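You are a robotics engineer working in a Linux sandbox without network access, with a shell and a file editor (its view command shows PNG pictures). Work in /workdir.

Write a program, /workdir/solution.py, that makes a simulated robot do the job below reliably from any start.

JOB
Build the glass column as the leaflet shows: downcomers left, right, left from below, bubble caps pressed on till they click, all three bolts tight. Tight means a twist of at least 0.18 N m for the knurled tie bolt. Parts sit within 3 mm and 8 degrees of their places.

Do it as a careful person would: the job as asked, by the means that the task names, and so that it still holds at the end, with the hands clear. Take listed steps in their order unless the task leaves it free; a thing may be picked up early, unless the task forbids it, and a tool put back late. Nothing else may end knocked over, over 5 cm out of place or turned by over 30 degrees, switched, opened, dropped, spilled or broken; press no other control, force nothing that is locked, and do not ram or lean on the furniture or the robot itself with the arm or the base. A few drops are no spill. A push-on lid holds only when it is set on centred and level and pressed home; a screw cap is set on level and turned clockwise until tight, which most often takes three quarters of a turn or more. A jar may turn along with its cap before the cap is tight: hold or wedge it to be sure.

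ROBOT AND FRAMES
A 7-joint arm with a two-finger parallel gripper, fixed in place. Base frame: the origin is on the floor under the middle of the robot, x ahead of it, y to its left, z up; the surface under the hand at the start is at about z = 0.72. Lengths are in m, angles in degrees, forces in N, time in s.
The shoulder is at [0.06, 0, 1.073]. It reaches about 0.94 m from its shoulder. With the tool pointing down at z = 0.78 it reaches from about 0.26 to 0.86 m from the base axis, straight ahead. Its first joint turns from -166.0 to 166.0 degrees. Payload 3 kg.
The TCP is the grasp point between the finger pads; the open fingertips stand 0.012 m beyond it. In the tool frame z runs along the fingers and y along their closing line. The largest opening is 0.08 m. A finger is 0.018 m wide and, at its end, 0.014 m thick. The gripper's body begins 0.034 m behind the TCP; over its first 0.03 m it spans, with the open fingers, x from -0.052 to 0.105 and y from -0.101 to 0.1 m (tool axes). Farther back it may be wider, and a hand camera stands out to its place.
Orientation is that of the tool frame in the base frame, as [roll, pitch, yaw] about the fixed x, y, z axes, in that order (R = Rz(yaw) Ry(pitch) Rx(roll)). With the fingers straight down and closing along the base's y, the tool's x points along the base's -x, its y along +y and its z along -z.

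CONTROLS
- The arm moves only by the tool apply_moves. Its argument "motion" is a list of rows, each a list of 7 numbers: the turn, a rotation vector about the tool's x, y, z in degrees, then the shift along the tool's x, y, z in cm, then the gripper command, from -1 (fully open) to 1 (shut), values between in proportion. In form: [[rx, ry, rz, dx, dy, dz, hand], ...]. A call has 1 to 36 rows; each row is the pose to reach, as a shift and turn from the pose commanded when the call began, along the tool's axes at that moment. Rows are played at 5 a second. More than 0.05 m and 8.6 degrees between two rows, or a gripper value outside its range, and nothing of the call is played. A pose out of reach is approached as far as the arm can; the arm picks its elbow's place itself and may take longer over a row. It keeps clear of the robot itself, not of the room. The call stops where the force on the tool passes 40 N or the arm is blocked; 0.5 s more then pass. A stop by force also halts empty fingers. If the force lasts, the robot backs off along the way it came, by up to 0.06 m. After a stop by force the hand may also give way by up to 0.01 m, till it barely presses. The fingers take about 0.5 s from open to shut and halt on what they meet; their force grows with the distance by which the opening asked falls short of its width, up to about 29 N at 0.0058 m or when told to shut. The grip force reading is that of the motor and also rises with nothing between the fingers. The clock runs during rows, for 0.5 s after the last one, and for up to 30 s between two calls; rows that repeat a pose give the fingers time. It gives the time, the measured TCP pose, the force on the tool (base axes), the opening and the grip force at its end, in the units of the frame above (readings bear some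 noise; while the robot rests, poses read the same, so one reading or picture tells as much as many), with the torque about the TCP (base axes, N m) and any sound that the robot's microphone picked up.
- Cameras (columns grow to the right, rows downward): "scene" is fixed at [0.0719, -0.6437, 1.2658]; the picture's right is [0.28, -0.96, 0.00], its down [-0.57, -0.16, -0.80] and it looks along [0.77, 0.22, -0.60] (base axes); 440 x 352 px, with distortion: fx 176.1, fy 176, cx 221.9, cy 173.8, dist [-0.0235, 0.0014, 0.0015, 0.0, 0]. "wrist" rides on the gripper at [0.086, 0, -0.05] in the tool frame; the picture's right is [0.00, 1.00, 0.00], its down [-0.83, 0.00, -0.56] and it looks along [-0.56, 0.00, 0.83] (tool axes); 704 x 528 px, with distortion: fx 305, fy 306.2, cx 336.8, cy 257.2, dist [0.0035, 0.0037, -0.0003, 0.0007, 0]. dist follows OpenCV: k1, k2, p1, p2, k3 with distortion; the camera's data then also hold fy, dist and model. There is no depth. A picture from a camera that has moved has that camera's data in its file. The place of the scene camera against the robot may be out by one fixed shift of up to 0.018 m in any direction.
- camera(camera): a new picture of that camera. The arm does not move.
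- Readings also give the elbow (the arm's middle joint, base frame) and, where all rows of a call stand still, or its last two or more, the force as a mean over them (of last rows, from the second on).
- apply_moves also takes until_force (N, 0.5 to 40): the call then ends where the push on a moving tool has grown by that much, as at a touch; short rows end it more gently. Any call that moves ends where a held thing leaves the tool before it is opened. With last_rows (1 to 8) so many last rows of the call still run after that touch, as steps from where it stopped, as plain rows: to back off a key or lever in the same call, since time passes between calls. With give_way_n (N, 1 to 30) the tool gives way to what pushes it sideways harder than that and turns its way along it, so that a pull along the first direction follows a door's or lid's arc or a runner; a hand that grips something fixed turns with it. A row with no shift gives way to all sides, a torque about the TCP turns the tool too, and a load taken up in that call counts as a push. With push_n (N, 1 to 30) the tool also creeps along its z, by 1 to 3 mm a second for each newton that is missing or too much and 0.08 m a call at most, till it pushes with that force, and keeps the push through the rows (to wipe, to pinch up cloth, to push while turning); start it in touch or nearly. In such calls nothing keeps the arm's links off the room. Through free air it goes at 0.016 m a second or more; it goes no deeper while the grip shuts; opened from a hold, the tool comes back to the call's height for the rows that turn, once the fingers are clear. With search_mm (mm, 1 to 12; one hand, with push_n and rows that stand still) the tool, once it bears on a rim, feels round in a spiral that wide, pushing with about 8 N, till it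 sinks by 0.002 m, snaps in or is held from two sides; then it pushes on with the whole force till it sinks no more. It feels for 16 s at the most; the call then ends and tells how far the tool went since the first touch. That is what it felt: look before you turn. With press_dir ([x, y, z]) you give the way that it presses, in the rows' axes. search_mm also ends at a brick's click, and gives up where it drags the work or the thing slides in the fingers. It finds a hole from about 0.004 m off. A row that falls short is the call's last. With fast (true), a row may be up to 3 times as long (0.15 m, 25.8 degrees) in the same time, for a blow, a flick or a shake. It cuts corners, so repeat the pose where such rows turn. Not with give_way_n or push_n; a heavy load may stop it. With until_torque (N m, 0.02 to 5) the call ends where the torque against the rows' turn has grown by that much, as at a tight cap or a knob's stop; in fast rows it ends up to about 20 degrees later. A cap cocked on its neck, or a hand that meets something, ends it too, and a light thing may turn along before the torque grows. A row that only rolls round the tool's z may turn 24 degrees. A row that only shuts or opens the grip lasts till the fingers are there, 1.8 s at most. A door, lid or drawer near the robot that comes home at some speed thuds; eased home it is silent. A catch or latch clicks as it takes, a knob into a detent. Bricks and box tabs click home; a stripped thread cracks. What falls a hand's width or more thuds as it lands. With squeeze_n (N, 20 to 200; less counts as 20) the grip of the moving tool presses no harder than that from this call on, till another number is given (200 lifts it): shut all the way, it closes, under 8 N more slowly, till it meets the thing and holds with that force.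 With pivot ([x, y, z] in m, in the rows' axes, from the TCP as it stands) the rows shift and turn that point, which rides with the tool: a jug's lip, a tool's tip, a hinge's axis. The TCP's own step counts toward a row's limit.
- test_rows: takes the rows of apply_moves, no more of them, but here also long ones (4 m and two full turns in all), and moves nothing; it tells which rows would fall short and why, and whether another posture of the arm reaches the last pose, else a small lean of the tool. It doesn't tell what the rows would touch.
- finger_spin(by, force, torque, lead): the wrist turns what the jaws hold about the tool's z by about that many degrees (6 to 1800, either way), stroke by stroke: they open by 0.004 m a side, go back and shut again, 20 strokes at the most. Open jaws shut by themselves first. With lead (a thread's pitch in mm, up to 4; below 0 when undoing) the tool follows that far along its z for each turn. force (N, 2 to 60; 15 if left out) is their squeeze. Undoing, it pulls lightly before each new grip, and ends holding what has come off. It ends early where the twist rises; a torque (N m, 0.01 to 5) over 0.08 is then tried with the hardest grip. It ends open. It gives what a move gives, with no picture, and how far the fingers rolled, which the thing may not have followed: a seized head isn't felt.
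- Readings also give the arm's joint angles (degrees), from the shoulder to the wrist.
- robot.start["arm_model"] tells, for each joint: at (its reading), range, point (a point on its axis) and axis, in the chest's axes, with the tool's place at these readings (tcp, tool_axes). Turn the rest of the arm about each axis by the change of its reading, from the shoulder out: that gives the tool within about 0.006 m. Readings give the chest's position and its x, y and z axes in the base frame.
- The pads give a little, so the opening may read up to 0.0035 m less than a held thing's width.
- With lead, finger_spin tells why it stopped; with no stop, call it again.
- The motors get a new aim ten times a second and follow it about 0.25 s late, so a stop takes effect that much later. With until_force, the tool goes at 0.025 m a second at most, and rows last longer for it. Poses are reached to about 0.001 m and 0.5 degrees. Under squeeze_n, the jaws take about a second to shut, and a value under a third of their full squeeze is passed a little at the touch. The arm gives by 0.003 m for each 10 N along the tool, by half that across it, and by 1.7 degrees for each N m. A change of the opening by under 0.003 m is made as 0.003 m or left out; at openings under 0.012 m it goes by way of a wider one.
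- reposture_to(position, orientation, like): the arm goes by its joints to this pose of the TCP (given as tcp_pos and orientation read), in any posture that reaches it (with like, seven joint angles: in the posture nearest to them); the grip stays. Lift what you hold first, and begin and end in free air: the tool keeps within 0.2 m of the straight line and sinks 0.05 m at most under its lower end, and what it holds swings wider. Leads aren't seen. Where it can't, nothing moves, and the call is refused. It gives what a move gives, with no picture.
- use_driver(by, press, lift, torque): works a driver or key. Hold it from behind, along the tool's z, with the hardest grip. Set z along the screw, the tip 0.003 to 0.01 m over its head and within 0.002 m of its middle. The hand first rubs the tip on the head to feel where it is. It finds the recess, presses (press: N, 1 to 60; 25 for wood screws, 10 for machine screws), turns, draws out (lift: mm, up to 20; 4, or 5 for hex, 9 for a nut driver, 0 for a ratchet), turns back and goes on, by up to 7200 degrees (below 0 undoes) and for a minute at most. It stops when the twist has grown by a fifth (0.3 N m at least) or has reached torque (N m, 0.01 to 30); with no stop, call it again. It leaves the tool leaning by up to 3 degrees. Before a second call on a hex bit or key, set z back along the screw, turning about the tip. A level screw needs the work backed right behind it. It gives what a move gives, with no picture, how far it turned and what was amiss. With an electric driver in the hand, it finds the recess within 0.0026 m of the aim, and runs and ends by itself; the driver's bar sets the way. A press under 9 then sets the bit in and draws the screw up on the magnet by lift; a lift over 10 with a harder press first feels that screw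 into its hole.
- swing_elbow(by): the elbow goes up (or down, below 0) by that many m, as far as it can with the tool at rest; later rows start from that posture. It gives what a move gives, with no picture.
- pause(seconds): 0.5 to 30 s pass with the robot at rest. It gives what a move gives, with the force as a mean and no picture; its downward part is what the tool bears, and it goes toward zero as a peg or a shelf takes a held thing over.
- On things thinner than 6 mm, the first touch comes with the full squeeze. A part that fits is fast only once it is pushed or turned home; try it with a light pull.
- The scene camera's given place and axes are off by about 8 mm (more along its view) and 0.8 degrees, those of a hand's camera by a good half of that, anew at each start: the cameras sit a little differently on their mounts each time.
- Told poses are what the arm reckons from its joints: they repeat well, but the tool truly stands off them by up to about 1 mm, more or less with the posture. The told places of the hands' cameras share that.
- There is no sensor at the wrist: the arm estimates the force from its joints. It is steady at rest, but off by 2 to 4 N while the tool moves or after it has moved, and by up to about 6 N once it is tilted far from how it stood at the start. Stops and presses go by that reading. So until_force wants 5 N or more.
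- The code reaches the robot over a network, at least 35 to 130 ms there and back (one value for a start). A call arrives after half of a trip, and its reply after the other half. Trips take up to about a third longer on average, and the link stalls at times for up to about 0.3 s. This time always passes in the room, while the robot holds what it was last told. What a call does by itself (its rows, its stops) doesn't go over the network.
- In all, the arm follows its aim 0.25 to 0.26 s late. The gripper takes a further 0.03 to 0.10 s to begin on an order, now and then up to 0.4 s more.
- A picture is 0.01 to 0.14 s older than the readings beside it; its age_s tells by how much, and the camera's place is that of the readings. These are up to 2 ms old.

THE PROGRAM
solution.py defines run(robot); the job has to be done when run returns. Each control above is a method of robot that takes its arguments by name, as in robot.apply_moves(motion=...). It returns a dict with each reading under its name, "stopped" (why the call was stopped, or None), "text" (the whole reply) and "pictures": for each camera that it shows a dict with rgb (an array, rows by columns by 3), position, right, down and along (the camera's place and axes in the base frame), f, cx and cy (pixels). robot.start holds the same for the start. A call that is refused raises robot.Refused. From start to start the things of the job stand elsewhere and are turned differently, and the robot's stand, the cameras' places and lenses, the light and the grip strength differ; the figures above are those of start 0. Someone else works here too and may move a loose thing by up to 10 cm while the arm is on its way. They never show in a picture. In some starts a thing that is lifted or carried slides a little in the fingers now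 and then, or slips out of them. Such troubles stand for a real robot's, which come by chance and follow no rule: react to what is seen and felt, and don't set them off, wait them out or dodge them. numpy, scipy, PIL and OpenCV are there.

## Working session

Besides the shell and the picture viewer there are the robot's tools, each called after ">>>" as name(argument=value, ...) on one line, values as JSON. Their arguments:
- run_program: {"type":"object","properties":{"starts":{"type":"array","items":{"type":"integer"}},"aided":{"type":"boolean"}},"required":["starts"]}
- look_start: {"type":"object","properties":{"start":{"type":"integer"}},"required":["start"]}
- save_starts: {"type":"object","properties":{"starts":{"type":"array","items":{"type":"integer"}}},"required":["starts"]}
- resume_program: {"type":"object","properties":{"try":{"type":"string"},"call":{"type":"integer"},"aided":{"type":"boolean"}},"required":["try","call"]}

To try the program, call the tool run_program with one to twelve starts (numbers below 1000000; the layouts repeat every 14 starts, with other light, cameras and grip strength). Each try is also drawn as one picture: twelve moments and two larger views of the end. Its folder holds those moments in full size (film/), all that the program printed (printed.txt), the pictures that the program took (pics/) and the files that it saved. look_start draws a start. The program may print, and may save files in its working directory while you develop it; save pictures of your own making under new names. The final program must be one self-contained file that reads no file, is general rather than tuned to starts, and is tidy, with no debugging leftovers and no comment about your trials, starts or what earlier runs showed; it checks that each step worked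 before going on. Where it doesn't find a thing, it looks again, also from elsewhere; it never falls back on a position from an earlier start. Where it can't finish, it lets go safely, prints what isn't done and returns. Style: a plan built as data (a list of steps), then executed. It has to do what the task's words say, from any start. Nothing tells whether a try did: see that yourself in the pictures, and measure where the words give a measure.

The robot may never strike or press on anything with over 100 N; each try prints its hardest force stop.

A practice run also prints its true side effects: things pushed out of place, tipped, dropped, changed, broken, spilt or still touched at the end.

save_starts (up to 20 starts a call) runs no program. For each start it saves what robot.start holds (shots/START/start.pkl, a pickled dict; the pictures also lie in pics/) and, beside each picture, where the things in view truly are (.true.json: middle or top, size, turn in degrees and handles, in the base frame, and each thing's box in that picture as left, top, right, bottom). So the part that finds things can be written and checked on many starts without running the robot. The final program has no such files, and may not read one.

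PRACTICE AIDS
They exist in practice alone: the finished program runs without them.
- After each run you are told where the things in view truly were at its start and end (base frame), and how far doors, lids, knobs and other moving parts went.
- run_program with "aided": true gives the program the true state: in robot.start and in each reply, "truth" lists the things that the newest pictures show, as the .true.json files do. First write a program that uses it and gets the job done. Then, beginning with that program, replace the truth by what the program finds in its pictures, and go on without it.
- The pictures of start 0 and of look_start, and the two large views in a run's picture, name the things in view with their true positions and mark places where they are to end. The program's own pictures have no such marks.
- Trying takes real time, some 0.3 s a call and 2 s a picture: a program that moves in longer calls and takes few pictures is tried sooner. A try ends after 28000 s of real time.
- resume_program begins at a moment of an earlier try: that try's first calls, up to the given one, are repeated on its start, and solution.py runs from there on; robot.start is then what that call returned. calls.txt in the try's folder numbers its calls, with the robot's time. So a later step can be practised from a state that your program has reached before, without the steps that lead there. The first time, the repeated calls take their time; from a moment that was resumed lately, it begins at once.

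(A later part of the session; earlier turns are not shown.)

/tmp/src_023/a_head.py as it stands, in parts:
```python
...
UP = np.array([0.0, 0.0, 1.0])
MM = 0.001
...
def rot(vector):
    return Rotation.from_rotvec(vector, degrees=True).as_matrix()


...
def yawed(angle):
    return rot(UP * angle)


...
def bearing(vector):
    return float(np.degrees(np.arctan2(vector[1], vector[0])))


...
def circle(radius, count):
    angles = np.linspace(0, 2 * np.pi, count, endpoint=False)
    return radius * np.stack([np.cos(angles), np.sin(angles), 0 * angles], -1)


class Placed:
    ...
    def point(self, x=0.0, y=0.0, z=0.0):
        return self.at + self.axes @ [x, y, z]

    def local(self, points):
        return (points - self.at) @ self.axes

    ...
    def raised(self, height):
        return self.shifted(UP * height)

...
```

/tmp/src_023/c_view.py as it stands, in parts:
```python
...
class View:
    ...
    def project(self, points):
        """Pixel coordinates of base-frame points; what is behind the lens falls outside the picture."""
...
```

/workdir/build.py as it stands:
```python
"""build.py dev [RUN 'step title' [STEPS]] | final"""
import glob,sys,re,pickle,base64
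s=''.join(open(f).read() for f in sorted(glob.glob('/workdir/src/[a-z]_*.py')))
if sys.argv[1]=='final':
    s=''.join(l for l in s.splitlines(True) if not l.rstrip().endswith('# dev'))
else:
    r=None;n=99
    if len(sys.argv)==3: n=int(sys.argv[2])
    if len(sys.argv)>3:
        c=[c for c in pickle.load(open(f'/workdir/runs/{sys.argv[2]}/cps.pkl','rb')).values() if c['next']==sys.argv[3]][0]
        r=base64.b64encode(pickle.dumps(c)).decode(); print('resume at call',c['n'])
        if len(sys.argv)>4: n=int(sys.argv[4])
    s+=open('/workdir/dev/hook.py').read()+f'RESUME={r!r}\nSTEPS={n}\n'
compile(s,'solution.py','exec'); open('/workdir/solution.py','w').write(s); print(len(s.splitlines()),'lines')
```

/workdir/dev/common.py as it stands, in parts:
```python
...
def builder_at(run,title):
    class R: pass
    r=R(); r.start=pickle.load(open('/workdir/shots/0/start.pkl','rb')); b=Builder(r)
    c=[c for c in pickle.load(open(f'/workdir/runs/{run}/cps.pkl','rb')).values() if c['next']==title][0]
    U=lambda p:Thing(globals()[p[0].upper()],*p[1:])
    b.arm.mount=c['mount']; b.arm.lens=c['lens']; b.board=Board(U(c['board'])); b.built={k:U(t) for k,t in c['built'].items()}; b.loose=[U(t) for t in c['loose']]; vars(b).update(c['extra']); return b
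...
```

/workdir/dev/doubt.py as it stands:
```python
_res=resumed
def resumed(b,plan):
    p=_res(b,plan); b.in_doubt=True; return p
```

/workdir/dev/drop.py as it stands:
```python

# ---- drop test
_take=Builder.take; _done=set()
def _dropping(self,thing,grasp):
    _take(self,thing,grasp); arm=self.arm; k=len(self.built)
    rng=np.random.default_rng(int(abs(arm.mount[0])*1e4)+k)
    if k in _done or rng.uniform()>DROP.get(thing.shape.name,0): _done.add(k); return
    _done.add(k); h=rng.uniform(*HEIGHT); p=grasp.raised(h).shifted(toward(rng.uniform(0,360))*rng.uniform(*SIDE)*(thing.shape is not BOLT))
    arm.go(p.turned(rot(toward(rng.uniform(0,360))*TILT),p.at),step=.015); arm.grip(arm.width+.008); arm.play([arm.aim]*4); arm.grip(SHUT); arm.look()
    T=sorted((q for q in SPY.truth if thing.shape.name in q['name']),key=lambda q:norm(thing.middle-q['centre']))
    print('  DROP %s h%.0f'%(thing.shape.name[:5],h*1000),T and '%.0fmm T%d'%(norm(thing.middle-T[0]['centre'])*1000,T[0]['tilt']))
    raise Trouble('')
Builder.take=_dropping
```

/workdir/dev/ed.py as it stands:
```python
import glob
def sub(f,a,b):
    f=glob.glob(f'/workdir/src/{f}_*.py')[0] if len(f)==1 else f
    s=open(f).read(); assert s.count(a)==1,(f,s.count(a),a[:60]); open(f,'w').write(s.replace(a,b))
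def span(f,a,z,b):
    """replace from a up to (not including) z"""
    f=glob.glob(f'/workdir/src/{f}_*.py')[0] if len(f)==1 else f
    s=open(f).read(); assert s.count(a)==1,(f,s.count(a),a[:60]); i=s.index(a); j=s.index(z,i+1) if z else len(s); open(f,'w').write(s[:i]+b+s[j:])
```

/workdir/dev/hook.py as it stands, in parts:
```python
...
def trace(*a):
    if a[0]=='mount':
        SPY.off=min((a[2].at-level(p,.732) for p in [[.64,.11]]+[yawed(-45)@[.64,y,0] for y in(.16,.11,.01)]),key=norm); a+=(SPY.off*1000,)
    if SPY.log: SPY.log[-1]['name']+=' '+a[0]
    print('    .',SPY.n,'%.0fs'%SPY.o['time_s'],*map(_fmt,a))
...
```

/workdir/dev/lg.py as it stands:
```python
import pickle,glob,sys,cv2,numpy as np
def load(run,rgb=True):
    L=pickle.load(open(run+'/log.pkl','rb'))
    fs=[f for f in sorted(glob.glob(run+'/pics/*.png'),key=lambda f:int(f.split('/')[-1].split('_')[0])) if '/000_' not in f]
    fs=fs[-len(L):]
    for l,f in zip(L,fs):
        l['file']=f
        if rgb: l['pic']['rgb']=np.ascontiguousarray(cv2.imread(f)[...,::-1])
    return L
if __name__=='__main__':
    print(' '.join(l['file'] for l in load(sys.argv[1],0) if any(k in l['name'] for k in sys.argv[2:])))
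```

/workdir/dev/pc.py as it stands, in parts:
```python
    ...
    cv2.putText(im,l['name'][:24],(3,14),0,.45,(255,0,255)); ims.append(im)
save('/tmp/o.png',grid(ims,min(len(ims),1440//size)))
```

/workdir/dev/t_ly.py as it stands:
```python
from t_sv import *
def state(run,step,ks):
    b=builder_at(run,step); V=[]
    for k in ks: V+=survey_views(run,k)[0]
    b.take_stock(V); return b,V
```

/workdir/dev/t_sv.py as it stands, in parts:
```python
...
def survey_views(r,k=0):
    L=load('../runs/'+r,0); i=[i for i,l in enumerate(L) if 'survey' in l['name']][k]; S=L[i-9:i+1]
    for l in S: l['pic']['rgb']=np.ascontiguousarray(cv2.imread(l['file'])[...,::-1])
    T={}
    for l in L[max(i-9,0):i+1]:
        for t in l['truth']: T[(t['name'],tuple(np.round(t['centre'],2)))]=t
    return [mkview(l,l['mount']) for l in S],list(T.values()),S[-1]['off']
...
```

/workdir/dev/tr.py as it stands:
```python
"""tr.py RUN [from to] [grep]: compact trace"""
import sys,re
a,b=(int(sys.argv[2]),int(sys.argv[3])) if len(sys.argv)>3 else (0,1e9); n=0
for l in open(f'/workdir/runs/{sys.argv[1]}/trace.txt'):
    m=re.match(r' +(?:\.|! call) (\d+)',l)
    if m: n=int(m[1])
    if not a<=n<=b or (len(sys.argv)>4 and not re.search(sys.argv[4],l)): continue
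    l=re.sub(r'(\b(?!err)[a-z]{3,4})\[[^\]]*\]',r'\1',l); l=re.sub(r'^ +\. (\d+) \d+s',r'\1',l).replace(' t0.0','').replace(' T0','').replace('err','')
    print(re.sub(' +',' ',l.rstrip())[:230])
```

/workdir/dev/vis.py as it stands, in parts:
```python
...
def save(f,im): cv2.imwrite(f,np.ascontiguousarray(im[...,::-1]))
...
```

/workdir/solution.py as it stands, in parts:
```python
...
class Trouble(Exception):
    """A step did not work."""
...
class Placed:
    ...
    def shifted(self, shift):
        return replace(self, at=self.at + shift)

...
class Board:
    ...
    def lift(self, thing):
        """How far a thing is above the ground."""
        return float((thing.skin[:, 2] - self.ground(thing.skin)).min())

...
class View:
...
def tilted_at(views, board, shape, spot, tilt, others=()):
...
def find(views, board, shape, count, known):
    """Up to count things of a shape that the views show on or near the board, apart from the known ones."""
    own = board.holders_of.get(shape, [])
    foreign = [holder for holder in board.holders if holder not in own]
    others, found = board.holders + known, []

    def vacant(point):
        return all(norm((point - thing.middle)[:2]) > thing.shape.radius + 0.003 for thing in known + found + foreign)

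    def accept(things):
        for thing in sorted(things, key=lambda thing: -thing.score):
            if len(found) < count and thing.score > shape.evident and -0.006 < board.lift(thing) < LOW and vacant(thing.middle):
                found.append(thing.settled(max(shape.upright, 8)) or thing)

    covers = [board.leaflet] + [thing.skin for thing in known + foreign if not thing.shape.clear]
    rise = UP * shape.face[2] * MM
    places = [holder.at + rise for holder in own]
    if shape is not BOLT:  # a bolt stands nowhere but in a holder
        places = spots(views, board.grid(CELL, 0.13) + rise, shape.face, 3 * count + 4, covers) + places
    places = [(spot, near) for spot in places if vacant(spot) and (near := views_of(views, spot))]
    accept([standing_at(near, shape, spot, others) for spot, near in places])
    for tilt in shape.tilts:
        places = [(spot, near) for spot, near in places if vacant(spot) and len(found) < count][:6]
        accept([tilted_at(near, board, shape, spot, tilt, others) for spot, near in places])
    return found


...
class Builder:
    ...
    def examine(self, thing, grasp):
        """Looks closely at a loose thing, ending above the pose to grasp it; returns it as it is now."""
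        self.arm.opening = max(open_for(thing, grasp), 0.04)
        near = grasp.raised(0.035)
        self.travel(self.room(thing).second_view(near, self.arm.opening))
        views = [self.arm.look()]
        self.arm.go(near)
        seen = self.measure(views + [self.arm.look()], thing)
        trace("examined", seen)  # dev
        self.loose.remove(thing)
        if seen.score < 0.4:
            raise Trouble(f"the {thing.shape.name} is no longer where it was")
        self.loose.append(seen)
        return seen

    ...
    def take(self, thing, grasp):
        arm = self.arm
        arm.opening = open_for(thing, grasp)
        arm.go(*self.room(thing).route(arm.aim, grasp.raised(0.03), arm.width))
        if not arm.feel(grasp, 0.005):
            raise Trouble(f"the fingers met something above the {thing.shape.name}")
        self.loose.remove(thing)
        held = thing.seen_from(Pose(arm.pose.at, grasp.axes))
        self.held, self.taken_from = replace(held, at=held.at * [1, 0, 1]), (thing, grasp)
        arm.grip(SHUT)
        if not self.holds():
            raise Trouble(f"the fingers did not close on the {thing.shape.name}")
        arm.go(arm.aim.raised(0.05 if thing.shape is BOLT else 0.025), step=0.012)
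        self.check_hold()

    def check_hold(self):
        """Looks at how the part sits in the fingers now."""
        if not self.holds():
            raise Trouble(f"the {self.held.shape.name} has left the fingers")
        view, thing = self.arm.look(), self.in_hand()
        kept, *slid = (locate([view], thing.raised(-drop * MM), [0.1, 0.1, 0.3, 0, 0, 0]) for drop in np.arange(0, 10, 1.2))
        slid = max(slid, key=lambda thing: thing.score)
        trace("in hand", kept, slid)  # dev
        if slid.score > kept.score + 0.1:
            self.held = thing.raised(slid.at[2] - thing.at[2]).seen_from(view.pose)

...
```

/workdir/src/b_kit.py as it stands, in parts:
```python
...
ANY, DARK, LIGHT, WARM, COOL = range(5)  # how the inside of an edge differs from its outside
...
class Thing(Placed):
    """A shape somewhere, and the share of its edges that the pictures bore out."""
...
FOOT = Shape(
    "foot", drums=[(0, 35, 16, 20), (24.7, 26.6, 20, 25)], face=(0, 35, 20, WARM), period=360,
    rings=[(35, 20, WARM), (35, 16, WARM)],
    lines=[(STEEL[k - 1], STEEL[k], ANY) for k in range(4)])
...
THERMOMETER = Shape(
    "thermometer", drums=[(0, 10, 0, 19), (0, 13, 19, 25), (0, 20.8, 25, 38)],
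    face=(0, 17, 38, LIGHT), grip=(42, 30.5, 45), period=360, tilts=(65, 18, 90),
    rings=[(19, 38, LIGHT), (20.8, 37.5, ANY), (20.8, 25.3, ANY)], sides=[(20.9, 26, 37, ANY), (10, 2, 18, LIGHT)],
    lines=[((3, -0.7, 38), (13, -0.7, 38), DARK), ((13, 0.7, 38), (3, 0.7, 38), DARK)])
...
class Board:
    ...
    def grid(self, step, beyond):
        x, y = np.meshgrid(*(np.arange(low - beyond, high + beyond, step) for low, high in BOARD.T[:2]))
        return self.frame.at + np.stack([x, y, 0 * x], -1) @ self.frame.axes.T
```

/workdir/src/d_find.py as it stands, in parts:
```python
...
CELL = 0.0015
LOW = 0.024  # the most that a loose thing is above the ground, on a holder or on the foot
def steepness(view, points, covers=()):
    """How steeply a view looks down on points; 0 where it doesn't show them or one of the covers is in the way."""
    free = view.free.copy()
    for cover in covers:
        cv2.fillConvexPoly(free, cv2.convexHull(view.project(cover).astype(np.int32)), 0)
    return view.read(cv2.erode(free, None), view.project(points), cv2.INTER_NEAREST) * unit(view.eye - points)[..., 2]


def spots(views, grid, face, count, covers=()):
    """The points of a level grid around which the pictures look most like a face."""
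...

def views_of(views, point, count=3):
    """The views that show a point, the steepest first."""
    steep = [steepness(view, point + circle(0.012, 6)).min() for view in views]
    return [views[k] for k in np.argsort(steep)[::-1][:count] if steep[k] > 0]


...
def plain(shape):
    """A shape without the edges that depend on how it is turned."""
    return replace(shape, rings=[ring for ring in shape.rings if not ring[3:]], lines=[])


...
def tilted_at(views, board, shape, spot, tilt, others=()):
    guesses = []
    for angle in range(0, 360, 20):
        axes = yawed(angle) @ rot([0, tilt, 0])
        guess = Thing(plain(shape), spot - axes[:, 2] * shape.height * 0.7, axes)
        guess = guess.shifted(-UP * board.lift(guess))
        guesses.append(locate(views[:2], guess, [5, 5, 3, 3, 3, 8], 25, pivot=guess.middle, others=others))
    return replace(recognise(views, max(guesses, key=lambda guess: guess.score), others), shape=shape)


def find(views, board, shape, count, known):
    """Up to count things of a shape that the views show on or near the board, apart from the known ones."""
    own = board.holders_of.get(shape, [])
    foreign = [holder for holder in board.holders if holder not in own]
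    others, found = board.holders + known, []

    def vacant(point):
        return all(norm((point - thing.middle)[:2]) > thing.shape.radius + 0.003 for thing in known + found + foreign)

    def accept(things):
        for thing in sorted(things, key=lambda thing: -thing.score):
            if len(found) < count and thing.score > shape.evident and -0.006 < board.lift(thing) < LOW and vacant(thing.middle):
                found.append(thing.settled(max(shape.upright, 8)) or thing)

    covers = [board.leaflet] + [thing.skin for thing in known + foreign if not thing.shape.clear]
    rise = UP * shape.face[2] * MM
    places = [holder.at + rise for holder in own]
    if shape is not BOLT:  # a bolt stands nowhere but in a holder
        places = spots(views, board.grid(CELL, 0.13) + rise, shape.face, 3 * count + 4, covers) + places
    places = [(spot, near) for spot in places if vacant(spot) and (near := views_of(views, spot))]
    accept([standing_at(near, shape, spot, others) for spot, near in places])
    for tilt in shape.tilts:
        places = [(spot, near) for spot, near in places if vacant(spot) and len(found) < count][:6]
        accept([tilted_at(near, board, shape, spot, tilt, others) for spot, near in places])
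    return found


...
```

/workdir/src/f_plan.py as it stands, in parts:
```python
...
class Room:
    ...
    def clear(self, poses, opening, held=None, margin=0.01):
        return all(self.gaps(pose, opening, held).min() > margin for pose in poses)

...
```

```bash
cd /workdir; python dev/tr.py 024_start71 | cut -c1-130;  python build.py dev 023_start73 'fit downcomer 3' 1; cat dev/doubt.py >> solution.py
```

```text
fit cap 2
340 foot foot s82; [-0.06 0.62 0. ] 0.07
340 survey 11 flan s88 [-0.2,0.8,0.9] y-0/-90; plat s61 [-0.0,0.2,1.7] y90/90; bolt s75 [-0.4,0.3,0.2] y-0/-90; bolt s72 [-0.2,0.3
340 way 4.94 h30 l0 h90 l-0
344 examined cap s61 [-2.3,-0.7,0.4] T145;
344 way 4.25 h15 l0 h90 l-0
349 in hand cap s7 t0.1 [-3.1,-1.0,-0.3] T145; cap s19 t0.1 [-3.1,-1.0,-10.2] T145;
351 in hand cap s22 t0.1 [0.2,-2.8,-9.4] T145; cap s9 t0.1 [0.2,-2.8,-10.4] T145;
352 lined up [0.19 0.05 5.48]
353 lowered [-0.01 -0.1 6.49] [ 0.6 -1.1 1.5]
355 in hand cap s21 t0.1 [-0.0,-2.8,-9.5] T145; cap s11 t0.1 [-0.0,-2.8,-10.5] T145;
356 lined up [-0.11 -0.3 4.59]
357 lowered [ 0.49 -0.6 6.49] [-1. -0.2 0.3]
359 in hand cap s27 t0.1 [-0.3,-2.9,-9.8] T145; cap s9 t0.1 [-0.3,-2.9,-10.8] T145;
360 lined up [ 0.09 -1.45 4.48]
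361 lowered [ 0.29 -0.1 6.49] [-1.3 0. 2.1]
363 in hand cap s23 t0.1 [0.2,-3.7,-9.8] T145; cap s7 t0.1 [0.2,-3.7,-19.3] T145;
364 lined up [0.09 1.15 5.28]
365 lowered [0.19 0.4 6.19] [-0.1 1.5 1.7]
 the cap does not go into its place
368 in hand cap s17 t0.4 [-2.8,-0.2,-9.9] T145; cap s13 t0.4 [-2.7,-0.2,-10.8] T145;
369 lined up [-0.31 0.31 3.93]
370 lowered [-0.26 -0.48 -1.77] [-1.1 0.8 0.4]
fit cap 2
394 foot foot s85; [0.2 0.67 0. ] 0.05
394 survey 11 flan s86 [-0.2,1.3,1.3] y-0/-90; plat s73 [-0.5,0.8,1.0] y90/90; bolt s75 [-0.5,0.3,0.0] y-0/-90; bolt s68 [-0.5,0.3
394 way 6.11 h15 l0 h-135 l-0
398 examined cap s71 t90.0 [0.3,0.4,-0.0] T90;
398 way 5.87 h13 l0 h-135 l-0
403 in hand cap s67 t90.0 [-0.4,0.3,-0.2] T90; cap s52 t90.0 [-0.4,0.2,-0.8] T90;
406 in hand cap s72 t89.8 [0.9,-0.0,0.5] T89; cap s60 t89.8 [0.8,-0.0,0.0] T89;
407 lined up [-11.42 -11.74 20.17]
408 lowered [-0.01 0.29 0.45] [ 0.2 -0.2 3.7]
411 way 20.11 h45 l-30 h90 l60
416 examined cap s65 t90.0 [0.0,1.0,0.0] T90;
416 way 20.40 h47 l-30 h90 l60
421 in hand cap s50 t90.0 [0.7,0.6,-0.8] T90; cap s32 t90.0 [0.7,0.6,-2.0] T90;
423 in hand cap s62 t0.3 [-0.3,0.6,0.9]; cap s34 t0.3 [-0.3,0.7,-0.4];
424 lined up [ 0.26 -0.43 4.88]
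425 lowered [ 0.3 0.53 -1.2 ] [ 0.4 -0.4 0.7]
429 touched [0.61 0.21 1.2 ] [-1.7 -0.1 6.6]
430 pressed [0.61 0.01 1.1 ] [-1.2 0.3 9.7]
431 pressed [0.71 0.01 1. ] [-1.8 0.4 11.9]
432 pressed [0.51 0.11 0.9 ] [-0.3 -0.1 15.3]
433 pressed [0.11 0.21 0. ] [-0.3 0.3 15.6] snap
the column is built
resume at call 446
1387 lines
```

>>> resume_program(try="023_start73", call=446, aided=true)

```text
start 73: the program ran to its end; ended at 1099 s after 106 calls; force stops 0; side effects: none; picture: runs/025_start73/film.png
truly, at the start (base frame, m): sight glass middle [0.79, 0.495, 0.749], turned 127.0 degrees; bubble plate middle [0.77, 0.28, 0.75], turned 90.0 degrees; brass downcomer middle [0.595, -0.04, 0.75], turned -90.0 degrees; sight glass middle [0.765, 0.38, 0.749], turned -90.0 degrees; bubble plate middle [0.68, 0.28, 0.75], turned -90.0 degrees; brass downcomer middle [0.599, -0.081, 0.75], turned 13.0 degrees; sight glass middle [0.674, 0.518, 0.749], turned 71.0 degrees; bubble plate middle [0.59, 0.28, 0.75], turned 90.0 degrees; brass downcomer middle [0.595, -0.15, 0.75], turned -90.0 degrees; sight glass middle [0.624, 0.407, 0.749], turned 131.0 degrees; three-lobed head flange middle [0.648, -0.235, 0.757], turned -90.0 degrees; dial thermometer middle [0.709, -0.115, 0.751], turned -138.0 degrees; bubble cap middle [0.629, -0.033, 0.741], turned 24.0 degrees; bubble cap middle [0.655, -0.095, 0.741], turned -90.0 degrees; bubble cap middle [0.655, -0.15, 0.741], turned -90.0 degrees; knurled tie bolt middle [0.77, -0.05, 0.821], turned -90.0 degrees
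truly, at the end (base frame, m): sight glass middle [0.79, 0.495, 0.749], turned 127.0 degrees; bubble plate middle [0.641, 0.11, 0.866], turned 90.0 degrees; sight glass middle [0.641, 0.11, 0.769], turned -111.0 degrees; bubble plate middle [0.641, 0.11, 0.792], turned 90.0 degrees; brass downcomer middle [0.641, 0.128, 0.863], turned -36.0 degrees; sight glass middle [0.641, 0.11, 0.843], turned 100.0 degrees; bubble plate middle [0.641, 0.11, 0.829], turned -92.0 degrees; sight glass middle [0.641, 0.11, 0.806], turned 100.0 degrees; three-lobed head flange middle [0.648, -0.235, 0.757], turned -90.0 degrees; dial thermometer middle [0.709, -0.115, 0.751], turned -138.0 degrees; bubble cap middle [0.655, -0.15, 0.741], turned -90.0 degrees; knurled tie bolt middle [0.77, -0.05, 0.821], turned -90.0 degrees; knurled tie bolt middle [0.77, -0.135, 0.821], turned -90.0 degrees; knurled tie bolt middle [0.77, -0.22, 0.821], turned -90.0 degrees; column foot middle [0.645, 0.11, 0.744], turned -90.0 degrees; column kit board middle [0.67, 0.11, 0.748], turned -90.0 degrees
 the hand can't get at the downcomer |the column is built
```

```bash
cd /workdir; python dev/tr.py 025_start73 | cut -c1-110; cd dev; python - <<'E'
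import glob,re
for f in sorted(glob.glob('../runs/019*/trace.txt')+glob.glob('../runs/02[23]*/trace.txt')):
    for l in open(f):
        if 'in hand' in l:
            s=[int(x) for x in re.findall(r' s(\d+) ',l)]; e=re.findall(r'err\[.*?,([-\d.]+)\]',l)
            if (s[1]>s[0]+10 or max(s)<35) and 'start71' not in f: print(f[8:19],l.split()[1],l.split()[5][:4],s,e)
E
```

```text
fit downcomer 3
468 foot foot s83; [ 0.34 -0.14 0. ] 0.06
468 survey 8 flan s97 [-0.0,-0.1,-0.0] y-0/-90; bolt s79 [-0.2,-85.5,0.4] y-0/-90; bolt s78 [0.3,-0.5,0.2] y-0
468 way 11.16 h58 l15 h45 l30
472 examined down s94 t90.0 [-0.4,-0.2,-0.2] T90;
472 way 11.14 h57 l15 h45 l30
477 in hand down s0 t90.0 [-13.6,9.0,-0.5] T90; down s25 t90.0 [-13.6,9.0,-2.8] T90;
479 in hand down s22 t90.0 [-10.3,12.3,-2.7] T90; down s6 t90.0 [-10.3,12.3,-3.7] T90;
481 lined up [ 11.37 -11.25 21.1 ]
482 lowered [ 0.09 0.69 -0.78] [-0.9 0.5 -0.9]
484 way 15.14 h135 l-45 h89 l45
488 examined down s51 t90.0 [-1.2,1.6,-13.8] T90;
 the hand can't get at the downcomer
fit downcomer 3
510 foot foot s82 [0.2,0.1,0.5] y-0/-90; [0.15 0.09 0. ] 0.09
510 survey 7 flan s95 [-0.2,-0.2,0.1] y-0/-90; bolt s79 [-0.1,-0.3,0.3] y-0/-90; bolt s77 [0.3,-0.3,-0.1] y-0/
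532 foot foot s85 [0.4,0.0,0.5] y-0/-90; [0.37 0.03 0. ] 0.03
532 survey 8 flan s94 [-0.1,-0.1,0.4] y-0/-90; bolt s79 [-0.1,-0.3,0.3] y-0/-90; bolt s77 [0.3,-0.3,-0.1] y-0/
532 way 15.48 h136 l-45 h89 l45
536 examined down s74 t90.0 [-0.6,0.2,0.2] T90;
536 way 14.05 h134 l-45 h89 l45
541 in hand down s93 t90.1 [0.6,-0.1,0.3] T90; down s83 t90.1 [0.6,-0.1,-0.9] T90;
543 in hand down s96 t0.3 [-0.4,-0.3,0.1] T1; down s74 t0.3 [-0.4,-0.3,-0.3] T1;
544 lined up [-0.24 -0.42 5.27]
545 lowered [-0.45 0.56 -1.27] [1.2 1.3 0.8]
551 placed down s87 [-0.3,0.3,-0.2]; [-0.18 -0.01 0.03] -0.01
the column is built
019_start28 102 cap[ [22, 6] ['-0.9', '-10.9']
019_start28 310 flan [44, 80] ['4.6', '-0.3']
019_start30 68 plat [25, 81] ['3.9', '0.3']
019_start30 102 cap[ [19, 3] ['-0.6', '-10.7']
019_start30 104 cap[ [18, 11] ['-1.2', '-11.1']
019_start32 125 glas [53, 67] ['0.2', '-0.7']
019_start38 221 plat [26, 79] ['4.4', '-0.6']
022_start43 293 cap[ [30, 25] ['-0.2', '-1.4']
022_start51 67 plat [24, 65] ['3.8', '0.2']
022_start51 223 plat [27, 83] ['4.5', '0.0']
022_start51 282 glas [34, 60] ['-0.5', '-4.1']
022_start51 395 bolt [7, 71] ['4.1', '0.5']
022_start53 358 bolt [51, 79] ['0.6', '-0.2']
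022_start53 693 ther [32, 33] ['0.4', '-0.6']
022_start57 127 cap[ [2, 27] ['0.3', '-0.8']
022_start57 289 cap[ [27, 30] ['-0.4', '-1.1']
023_start74 518 down [51, 63] ['0.5', '-4.1']
023_start79 526 flan [21, 86] ['7.2', '0.1']
```

```bash
cd /workdir/dev; python - <<'E'
from ed import *
sub('g','replace(held, at=held.at * [1, 0, 1])','held.shifted(held.middle * [0, -1, 0])')
sub('g','if slid.score > kept.score + 0.1:','if slid.score > max(kept.score + 0.1, 0.45):')
sub('g','''        if seen.score < 0.4:
            raise Trouble(f"the {thing.shape.name} is no''','''        if seen.score < 0.4 or self.board.lift(seen) < -0.006:
            raise Trouble(f"the {thing.shape.name} is no''')
E
cd ..; python build.py dev 023_start77 'fit the thermometer' 1; cat dev/doubt.py >> solution.py
```

```text
resume at call 1277
1387 lines
```

>>> resume_program(try="023_start77", call=1291, aided=true)

```text
start 77: the program ran to its end; ended at 2739 s after 211 calls; force stops 0; side effects: none; picture: runs/026_start77/film.png
truly, at the start (base frame, m): sight glass middle [0.753, 0.518, 0.749], turned 17.0 degrees; bubble plate middle [0.77, 0.28, 0.75], turned 90.0 degrees; brass downcomer middle [0.595, -0.04, 0.75], turned -90.0 degrees; sight glass middle [0.776, 0.373, 0.749], turned 28.0 degrees; bubble plate middle [0.68, 0.28, 0.75], turned -90.0 degrees; brass downcomer middle [0.595, -0.095, 0.75], turned -90.0 degrees; sight glass middle [0.631, 0.49, 0.749], turned -16.0 degrees; bubble plate middle [0.59, 0.28, 0.75], turned 90.0 degrees; brass downcomer middle [0.595, -0.15, 0.75], turned -90.0 degrees; sight glass middle [0.674, 0.386, 0.749], turned -36.0 degrees; three-lobed head flange middle [0.648, -0.235, 0.757], turned -90.0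 degrees; dial thermometer middle [0.802, 0.113, 0.752], turned -3.0 degrees; bubble cap middle [0.626, -0.055, 0.741], turned -92.0 degrees; bubble cap middle [0.655, -0.095, 0.741], turned -90.0 degrees; bubble cap middle [0.655, -0.15, 0.741], turned -90.0 degrees; knurled tie bolt middle [0.77, -0.05, 0.821], turned -90.0 degrees
truly, at the end (base frame, m): sight glass middle [0.64, 0.11, 0.88], turned -105.0 degrees; bubble plate middle [0.64, 0.11, 0.866], turned 88.0 degrees; sight glass middle [0.64, 0.11, 0.806], turned 57.0 degrees; bubble plate middle [0.64, 0.11, 0.792], turned 90.0 degrees; sight glass middle [0.64, 0.111, 0.843], turned 44.0 degrees; bubble plate middle [0.64, 0.11, 0.829], turned -90.0 degrees; brass downcomer middle [0.641, 0.092, 0.826], turned -58.0 degrees; sight glass middle [0.64, 0.11, 0.769], turned -51.0 degrees; three-lobed head flange middle [0.653, 0.11, 0.91], turned -91.0 degrees; dial thermometer middle [0.835, 0.112, 0.741], turned -105.0 degrees; knurled tie bolt middle [0.692, 0.11, 0.828], turned -116.0 degrees; knurled tie bolt middle [0.614, 0.155, 0.828], turned -20.0 degrees; knurled tie bolt middle [0.613, 0.065, 0.828], turned -75.0 degrees; column foot middle [0.645, 0.11, 0.744], turned -90.0 degrees; column kit board middle [0.67, 0.11, 0.748], turned -90.0 degrees
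 no thermometer is to be seen | the fingers did not close on the thermometer | no thermometer is to be seen | the hand can't get at the thermometer | no thermometer is to be seen |not done: fit the thermometer
```

```bash
cd /workdir; python dev/tr.py 026_start77 | cut -c1-130 | head -40
```

```text
fit the thermometer
1299 foot foot s79 [-0.2,-0.5,0.5] y-0/-90; [-0.16 -0.47 0. ] -0.32
1299 survey 0
1321 foot foot s74 [-0.3,-0.4,0.5] y-0/-90; [-0.26 -0.39 0. ] -0.28
1321 survey 0
 no thermometer is to be seen
fit the thermometer
1344 foot foot s72 [-0.2,-0.5,0.5] y-0/-90; [-0.21 -0.43 0. ] -0.30
1344 survey 0
1366 foot foot s70 [-0.3,-0.4,0.5] y-0/-90; [-0.28 -0.41 0. ] -0.30
1366 survey 1 ther s47 t90.0 [-4.2,-17.8,18.0] T91 y-9/-95;
1366 way 16.84 h81 l-34 h123 l55
1370 examined ther s46 t90.0 [-0.5,-19.0,7.3] T91 y-9/-95;
1370 way 6.71 h81 l-10 h0 l15
 the fingers did not close on the thermometer
fit the thermometer
1397 foot foot s79 [-0.3,-0.3,0.5] y-0/-90; [-0.26 -0.27 0. ] -0.26
1397 survey 0
1419 foot foot s74 [-0.2,-0.3,0.5] y-0/-90; [-0.23 -0.31 0. ] -0.28
1419 survey 0
 no thermometer is to be seen
fit the thermometer
1442 foot foot s76 [-0.0,-0.3,0.5] y-0/-90; [-0.04 -0.24 0. ] -0.30
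1442 survey 1 ther s45 t70.1 [124.3,65.7,2.6] T91 y16/-105;
 the hand can't get at the thermometer
fit the thermometer
1465 foot foot s78 [-0.3,-0.5,0.5] y-0/-90; [-0.27 -0.44 0. ] -0.26
1465 survey 0
1487 foot foot s76 [-0.4,-0.4,0.5] y-0/-90; [-0.36 -0.37 0. ] -0.30
1487 survey 0
 no thermometer is to be seen
not done: fit the thermometer
```

```bash
cd /workdir/dev; python - <<'E'
from t_ly import *
V,T,off=survey_views('026_start77',0); b=builder_at('023_start77','fit the thermometer')
c=np.array([.833,.110,.741])+off; ims=[]
for k,v in enumerate(V):
    p=v.project(c); h=60; sc=200/2/h
    im=cv2.warpAffine(v.picture['rgb'],np.array([[-sc,0,100+sc*p[0]],[0,-sc,100+sc*p[1]]]),(200,200),flags=cv2.INTER_CUBIC); cv2.putText(im,'%d %.2f'%(k,steepness(v,c+circle(.012,6)).min()),(3,14),0,.45,(255,0,255)); ims.append(im)
save('/tmp/o.png',grid(ims,5))
known=[replace(t,shape=plain(FOOT)) if t.shape is FOOT else t for t in b.built.values()]
covers=[b.board.leaflet]+[t.skin for t in known+b.board.holders[:-1] if not t.shape.clear]
print([(b.board.frame.local(s)*1000).round()[:2].tolist() for s in spots(V,b.board.grid(CELL,.13)+UP*.038,THERMOMETER.face,7,covers)])
E
```

```text
[[-4.0, -339.0], [-61.0, 75.0], [-53.0, 174.0], [176.0, -4.0], [65.0, -70.0], [-61.0, -66.0], [226.0, 68.0]]
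```

View /tmp/o.png

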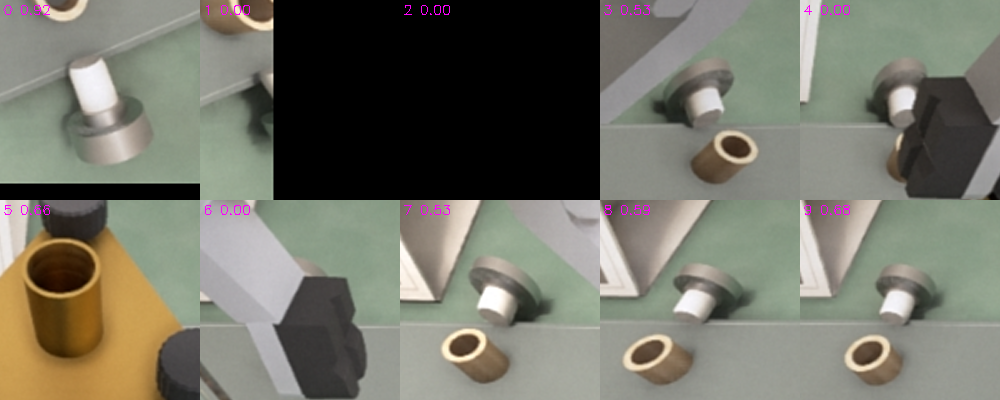

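```bash
cd /workdir/dev; python - <<'E'
from ed import *
sub('d','def views_of(views, point, count=3):','def views_of(views, point, count, covers=()):')
sub('d','steepness(view, point + circle(0.012, 6)).min()','steepness(view, point + circle(0.012, 6), covers).min()')
sub('d','(near := views_of(views, spot))]','(near := views_of(views, spot, 3, tall))]')
sub('d','''    rise = UP * shape.face[2] * MM
''','''    tall = [cover for cover in covers if cover[:, 2].min() > board.frame.at[2] + LOW]
    rise = UP * shape.face[2] * MM
''')
E
python - <<'E'
from t_ly import *
import common
b=builder_at('023_start77','fit the thermometer')
known=[replace(t,shape=plain(FOOT)) if t.shape is FOOT else t for t in b.built.values()]
t0=common.tilted_at; D=[]
def t1(*a,**k): D.append((a[4],t0(*a,**k))); return D[-1][1]
common.tilted_at=t1
for k in range(4):
    V,T,off=survey_views('026_start77',k); D.clear()
    F=common.find(V,b.board,THERMOMETER,1,known)
    print([((b.board.frame.local(f.middle)*1000).round().tolist(),round(f.score,2),round(f.tilt)) for f in F],[(a,(b.board.frame.local(f.middle)*1000).round().tolist(),round(f.score,2),round(f.tilt),round(bearing(f.axes[:,2]))) for a,f in D if f.score>.3])
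E
```

```text
[] [(65, [-86.0, 64.0, 9.0], 0.34, 71, 0), (65, [190.0, -14.0, 0.0], 0.41, 62, 46), (65, [226.0, 61.0, 0.0], 0.37, 65, 102), (18, [-57.0, 67.0, -3.0], 0.31, 14, -8), (18, [199.0, 5.0, 7.0], 0.32, 19, 171), (18, [211.0, 82.0, 6.0], 0.34, 14, 47), (90, [180.0, 5.0, 32.0], 0.38, 88, -58), (90, [61.0, -76.0, 19.0], 0.39, 90, 0), (90, [-51.0, -62.0, 28.0], 0.32, 88, 179), (90, [232.0, 72.0, 3.0], 0.35, 93, 113)]
[] [(90, [57.0, -64.0, 18.0], 0.32, 90, -1), (90, [-51.0, 75.0, 15.0], 0.33, 93, 180)]
[([186.0, -2.0, 22.0], 0.46, 66)] [(65, [-87.0, 62.0, 9.0], 0.42, 76, -1), (65, [186.0, -2.0, 22.0], 0.46, 66, 21)]
[([190.0, -16.0, 25.0], 0.46, 90)] [(65, [58.0, -98.0, -3.0], 0.33, 68, 90), (65, [196.0, 9.0, 18.0], 0.4, 64, -105), (65, [42.0, 7.0, 30.0], 0.35, 72, -138), (65, [-85.0, -64.0, 1.0], 0.32, 75, -1), (65, [124.0, 2.0, 8.0], 0.35, 62, -38), (18, [200.0, 1.0, 5.0], 0.39, 21, 171), (18, [145.0, 1.0, 20.0], 0.3, 25, 170), (90, [-76.0, 63.0, 13.0], 0.34, 81, 0), (90, [54.0, -104.0, 25.0], 0.3, 92, 89), (90, [190.0, -16.0, 24.0], 0.46, 85, 81), (90, [-50.0, -64.0, 19.0], 0.41, 93, -179)]
```

```bash
cd /workdir/dev; python - <<'E'
from ed import *
span('d','''    guesses = []
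    for angle in range(0, 360, 20):''','''        guesses.append(locate''','''    """The best fit of a tilted thing that has one of its ends where the first view sees a spot."""
    sight, guesses = spot - views[0].eye, []
    for angle, share in product(range(0, 360, 20), (0.3, 0.75)):
        guess = Thing(plain(shape), spot, yawed(angle) @ rot([0, tilt, 0]))
        for _ in range(2):
            end = guess.point(z=share * shape.height)
            guess = guess.shifted(spot + sight * (end - spot)[2] / sight[2] - end)
            guess = guess.raised(-board.lift(guess))
''')
sub('b','rings=[(19, 38, LIGHT), (20.8, 37.5, ANY), (20.8, 25.3, ANY)], sides=[(20.9, 26, 37, ANY), (10, 2, 18, LIGHT)],','rings=[(19, 38, LIGHT), (20.8, 37.5, ANY), (20.8, 25.3, ANY)], sides=[(20.9, 26, 37, ANY), (10, 2, 18, LIGHT)],')
E
cat > /tmp/th.py <<'E'
from t_ly import *
import common
b=builder_at('023_start77','fit the thermometer')
known=[replace(t,shape=plain(FOOT)) if t.shape is FOOT else t for t in b.built.values()]
t0=common.tilted_at; D=[]
def t1(*a,**k): D.append((a[4],t0(*a,**k))); return D[-1][1]
common.tilted_at=t1
for k in range(4):
    V,T,off=survey_views('026_start77',k); D.clear(); s=time.time()
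    F=common.find(V,b.board,THERMOMETER,1,known)
    print([((b.board.frame.local(f.middle)*1000).round().tolist(),round(f.score,2),round(f.tilt)) for f in F],[(a,(b.board.frame.local(f.middle)*1000).round().tolist(),round(f.score,2),round(f.tilt),round(bearing(f.axes[:,2]))) for a,f in D if f.score>.38],time.time()-s)
E
python - < /tmp/th.py
```

```text
[([193.0, -1.0, 10.0], 0.92, 90)] [(65, [249.0, 67.0, 8.0], 0.38, 71, 123), (90, [193.0, -1.0, 11.0], 0.92, 91, -1), (90, [125.0, 4.0, 12.0], 0.39, 91, -41)] 58.977269411087036
[] [(65, [12.0, -26.0, 10.0], 0.4, 63, 122), (65, [-1.0, 31.0, 12.0], 0.42, 70, -100), (90, [-76.0, 63.0, 15.0], 0.38, 88, 0)] 44.93955707550049
[([193.0, -1.0, 10.0], 0.94, 90)] [(65, [-86.0, 63.0, 6.0], 0.42, 75, -1), (65, [193.0, -1.0, 10.0], 0.94, 91, -1)] 15.916486024856567
[([194.0, -0.0, 10.0], 0.92, 90)] [(65, [192.0, 5.0, 3.0], 0.38, 62, -62), (65, [31.0, 23.0, 14.0], 0.51, 64, -143), (90, [194.0, -0.0, 10.0], 0.92, 91, -1), (90, [34.0, 34.0, 18.0], 0.41, 90, -140), (90, [-50.0, -64.0, 19.0], 0.4, 93, -179)] 53.0277373790741
```

```bash
cd /workdir/dev; R=($(ls ../runs | grep -E "^02[23]_")); (timeout 570 python t_sv.py ${R[@]:0:10} > /tmp/a.txt & timeout 570 python t_sv.py ${R[@]:10} > /tmp/b.txt; wait); cat /tmp/a.txt /tmp/b.txt
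```

```text
t40 fla 87 x33 | pla 59 45/6 41/6 x12 | bol 76 76 70 x0 | gla 89 88 80 79 x17 | the 56 x26 | dow 97 93 89 x57 | cap 63 60 53 x27 15s
t41 fla 93 x35 | pla 85 75 70 x15 | bol 77 76 70 x0 | gla 96 95 94 92 x19 | the 80 x32 | dow 97 95 89 x36 | cap 70 62 61 x35 14s
t43 fla 74 x30 | pla 56 49 46/4 x16 | bol 75 70 60 x0 | gla 84 79 71 70 x16 | the 54 x31 | dow 87 84 76 x40 | cap 59 57 54 x29 14s
t48 fla 94 x19 | pla 71 70 67 x14 | bol 80 77 73 x0 | gla 94 93 93 92 x16 | the 71 x37 | dow 97 95 94 x51 | cap 74 70 59 x32 13s
t49 fla 96 x19 | pla 73 69 48/6 x19 | bol 78 75 70 x0 | gla 94 93 93 92 x19 | the 74 x29 | dow 96 93 91 x60 | cap 68 66 61 x34 15s
t51 fla 93 x22 | pla 76 72 67 x10 | bol 78 76 75 x0 | gla 95 93 93 90 x22 | the 76 x32 | dow 97 95 93 x54 | cap 75 68 66 x36 47s
t53 fla 92 x20 | pla 71 68 46/5 x9 | bol 75 70 69 x0 | gla 94 93 90 90 x15 | the 86 x74 | dow 97 92 89 x52 | cap 68 64 58 x55 31s
t56 fla 88 x24 | pla 65 64 45/5 x19 | bol 72 70 65 x0 | gla 94 93 90 89 x14 | the 83 x48 | dow 92 89 88 x57 | cap 66 64 51 x32 30s
t57 fla 92 x31 | pla 75 69 68 x7 | bol 80 79 75 x0 | gla 95 93 92 91 x14 | the 69 x27 | dow 98 94 93 x42 | cap 65 63 62 x38 13s
t62 fla 80 x27 | pla 63 58 57 x13 | bol 76 71 70 x0 | gla 90 89 88 84 x20 | the 56 x23 | dow 88 88 86 x56 | cap 65 51 47 x24 13s
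t65 fla 92 x17 | pla 63 62 61 x15 | bol 78 76 71 x0 | gla 91 87 86 87 x22 | the 71 x35 | dow 96 92 92 x52 | cap 65 64 53 x33 49s
t67 fla 95 x16 | pla 80 67 57 x12 | bol 82 76 76 x0 | gla 93 87 86 78 x17 | the 84 x72 | dow 97 94 92 x71 | cap 72 66 62 x35 31s
t70 fla 92 x28 | pla 69 64 62 x7 | bol 76 71 70 x0 | gla 94 93 91 89 x19 | the 83 x57 | dow 91 89 86 x53 | cap 64 63 44 x32 28s
t71 fla 85 x37 | pla 70 63 59 x11 | bol 77 75 70 x0 | gla 93 88 87 86 x15 | the 67 x27 | dow 98 94 90 x44 | cap 69 66 66 x35 14s
t73 fla 93 x30 | pla 82 72 66 x8 | bol 78 77 71 x0 | gla 95 94 93 91 x16 | the 64 x33 | dow 98 96 95 x60 | cap 69 60 59 x29 14s
t74 fla 96 x34 | pla 80 69 64 x16 | bol 79 76 73 x0 | gla 95 94 93 89 x24 | the 56 x27 | dow 92 91 86 x54 | cap 70 69 61 x48 16s
t76 fla 90 x32 | pla 65 62 61 x13 | bol 79 79 76 x0 | gla 88 87 86 84 x18 | the 69 x37 | dow 97 91 83 x60 | cap 71 65 55 x71 14s
t77 fla 91 x19 | pla 71 49/4 43/6 x7 | bol 79 75 71 x0 | gla 95 93 91 90 x19 | the 71 x32 | dow 95 93 91 x56 | cap 65 63 58 x34 13s
t79 fla 95 x14 | pla 78 71 69 x9 | bol 79 75 74 x0 | gla 95 95 94 90 x28 | the 77 x26 | dow 94 94 93 x58 | cap 67 66 55 x41 48s
t82 fla 95 x34 | pla 73 72 66 x9 | bol 77 72 70 x0 | gla 95 94 94 91 x17 | the 65 x32 | dow 96 94 91 x61 | cap 69 65 58 x47 13s
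```

```bash
cd /workdir/dev; python - <<'E'
from ed import *
span('d','''    for tilt in shape.tilts:''','''    return found''','''    places = [(spot, near) for spot, near in places if vacant(spot) and len(found) < count][:6]
    accept([tilted_at(near, board, shape, spot, tilt, others) for spot, near in places for tilt in shape.tilts])
''')
E
cd ..; python build.py dev 023_start77 'fit the thermometer' 1; cat dev/doubt.py >> solution.py
```

```text
resume at call 1277
1390 lines
```

>>> resume_program(try="023_start77", call=1291, aided=true)

```text
start 77: the program ran to its end; ended at 2381 s after 103 calls; force stops 0; side effects: none; picture: runs/027_start77/film.png
truly, at the start (base frame, m): sight glass middle [0.753, 0.518, 0.749], turned 17.0 degrees; bubble plate middle [0.77, 0.28, 0.75], turned 90.0 degrees; brass downcomer middle [0.595, -0.04, 0.75], turned -90.0 degrees; sight glass middle [0.776, 0.373, 0.749], turned 28.0 degrees; bubble plate middle [0.68, 0.28, 0.75], turned -90.0 degrees; brass downcomer middle [0.595, -0.095, 0.75], turned -90.0 degrees; sight glass middle [0.631, 0.49, 0.749], turned -16.0 degrees; bubble plate middle [0.59, 0.28, 0.75], turned 90.0 degrees; brass downcomer middle [0.595, -0.15, 0.75], turned -90.0 degrees; sight glass middle [0.674, 0.386, 0.749], turned -36.0 degrees; three-lobed head flange middle [0.648, -0.235, 0.757], turned -90.0 degrees; dial thermometer middle [0.802, 0.113, 0.752], turned -3.0 degrees; bubble cap middle [0.626, -0.055, 0.741], turned -92.0 degrees; bubble cap middle [0.655, -0.095, 0.741], turned -90.0 degrees; bubble cap middle [0.655, -0.15, 0.741], turned -90.0 degrees; knurled tie bolt middle [0.77, -0.05, 0.821], turned -90.0 degrees
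truly, at the end (base frame, m): sight glass middle [0.64, 0.11, 0.88], turned -105.0 degrees; sight glass middle [0.64, 0.11, 0.806], turned 57.0 degrees; bubble plate middle [0.64, 0.11, 0.792], turned 90.0 degrees; sight glass middle [0.64, 0.111, 0.843], turned 44.0 degrees; bubble plate middle [0.64, 0.11, 0.829], turned -90.0 degrees; sight glass middle [0.64, 0.11, 0.769], turned -51.0 degrees; three-lobed head flange middle [0.653, 0.11, 0.91], turned -91.0 degrees; dial thermometer middle [0.64, 0.11, 0.927], turned -87.0 degrees; knurled tie bolt middle [0.692, 0.11, 0.828], turned -116.0 degrees; knurled tie bolt middle [0.614, 0.155, 0.828], turned -20.0 degrees; knurled tie bolt middle [0.613, 0.065, 0.828], turned -75.0 degrees; column foot middle [0.645, 0.11, 0.744], turned -90.0 degrees; column kit board middle [0.67, 0.11, 0.748], turned -90.0 degrees; column leaflet middle [0.945, 0.39, 0.853], turned -90.0 degrees
 the thermometer does not sit as it should |the column is built
```

```bash
cd /workdir; python dev/tr.py 027_start77 | cut -c1-130 | head -40
```

```text
fit the thermometer
1299 foot foot s78 [-0.2,-0.5,0.5] y-0/-90; [-0.21 -0.44 0. ] -0.27
1299 survey 1 ther s91 t90.0 [0.4,-1.0,1.2] T91 y89/-95;
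1299 way 10.46 h-1 l0 h0 l25
1303 examined ther s88 t90.0 [0.6,-0.4,0.5] T91 y-91/-95;
1303 way 10.64 h-1 l-0 h0 l25
1308 in hand ther s93 t90.0 [0.4,-0.8,0.0] T91 y-91/-96; ther s90 t90.0 [0.4,-0.7,-0.3] T91 y-91/-96;
1310 in hand ther s92 t65.1 [0.6,0.0,-0.3] T67 y-32/-55; ther s84 t65.1 [0.6,0.1,-0.5] T67 y-32/-55;
1313 lined up [-14.18 -0.18 14.24]
1314 lowered [-0.35 -0.15 -0.54] [-0.7 1.2 1.4]
1316 way 7.21 h180 l20 h153 l-45
1321 examined ther s86 t65.2 [0.2,0.2,0.3] T65 y172/-56;
1321 way 7.38 h-178 l20 h142 l-45
1326 in hand ther s98 t65.3 [0.4,-0.6,-0.2] T65 y172/-56; ther s97 t65.3 [0.3,-0.6,-0.3] T65 y172/-56;
1328 in hand ther s50 t0.2 [-0.8,0.2,0.1] y138/-72; ther s53 t0.2 [-0.9,0.2,-0.8] y138/-72;
1329 lined up [0.23 0.29 5.16]
1330 lowered [-0.42 0.06 -0.24] [ 0.3 -1.4 3.3]
1337 placed ther s91 [-0.1,-0.2,-0.2] y138/-72; [-0.04 -0.03 -0.37] 14.97
 the thermometer does not sit as it should
fit the thermometer
1360 foot foot s77 [-0.2,-0.2,0.5] y-0/-90; [-0.2 -0.19 0. ] -0.27
1360 survey 1 ther s91 [-0.1,-0.2,-0.2] y138/-72;
1360 way 0.04 h63 l-0 h48 l-0
1364 examined ther s86 [-0.1,-0.4,0.0] y138/-72;
1364 way 0.02 h63 l0 h48 l-0
1369 in hand ther s92 t0.2 [-0.0,-0.8,0.6] T1 y138/-72; ther s91 t0.2 [-0.0,-0.7,0.5] T1 y138/-72;
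1371 in hand ther s94 t0.4 [0.5,-0.5,0.5] T1 y123/-87; ther s94 t0.4 [0.5,-0.4,0.4] T1 y123/-87;
1372 lined up [0.3 0.12 4.63]
1373 lowered [ 0.45 -0.44 -0.17] [-1.1 0.8 3.1]
1379 placed ther s87 [0.4,-0.3,-0.1] y123/-87; [ 0.44 -0.09 -0.26] -0.30
the column is built
```

```bash
cd /workdir; cp -r src /tmp/src_027; python build.py dev; cat dev/drop.py >> solution.py; echo "DROP=dict(glass=0,plate=.15,downcomer=.7,cap=.7,flange=.3,bolt=0,thermometer=.8); HEIGHT=(.025,.06); SIDE=(0,.002); TILT=0" >> solution.py
```

```text
1390 lines
```

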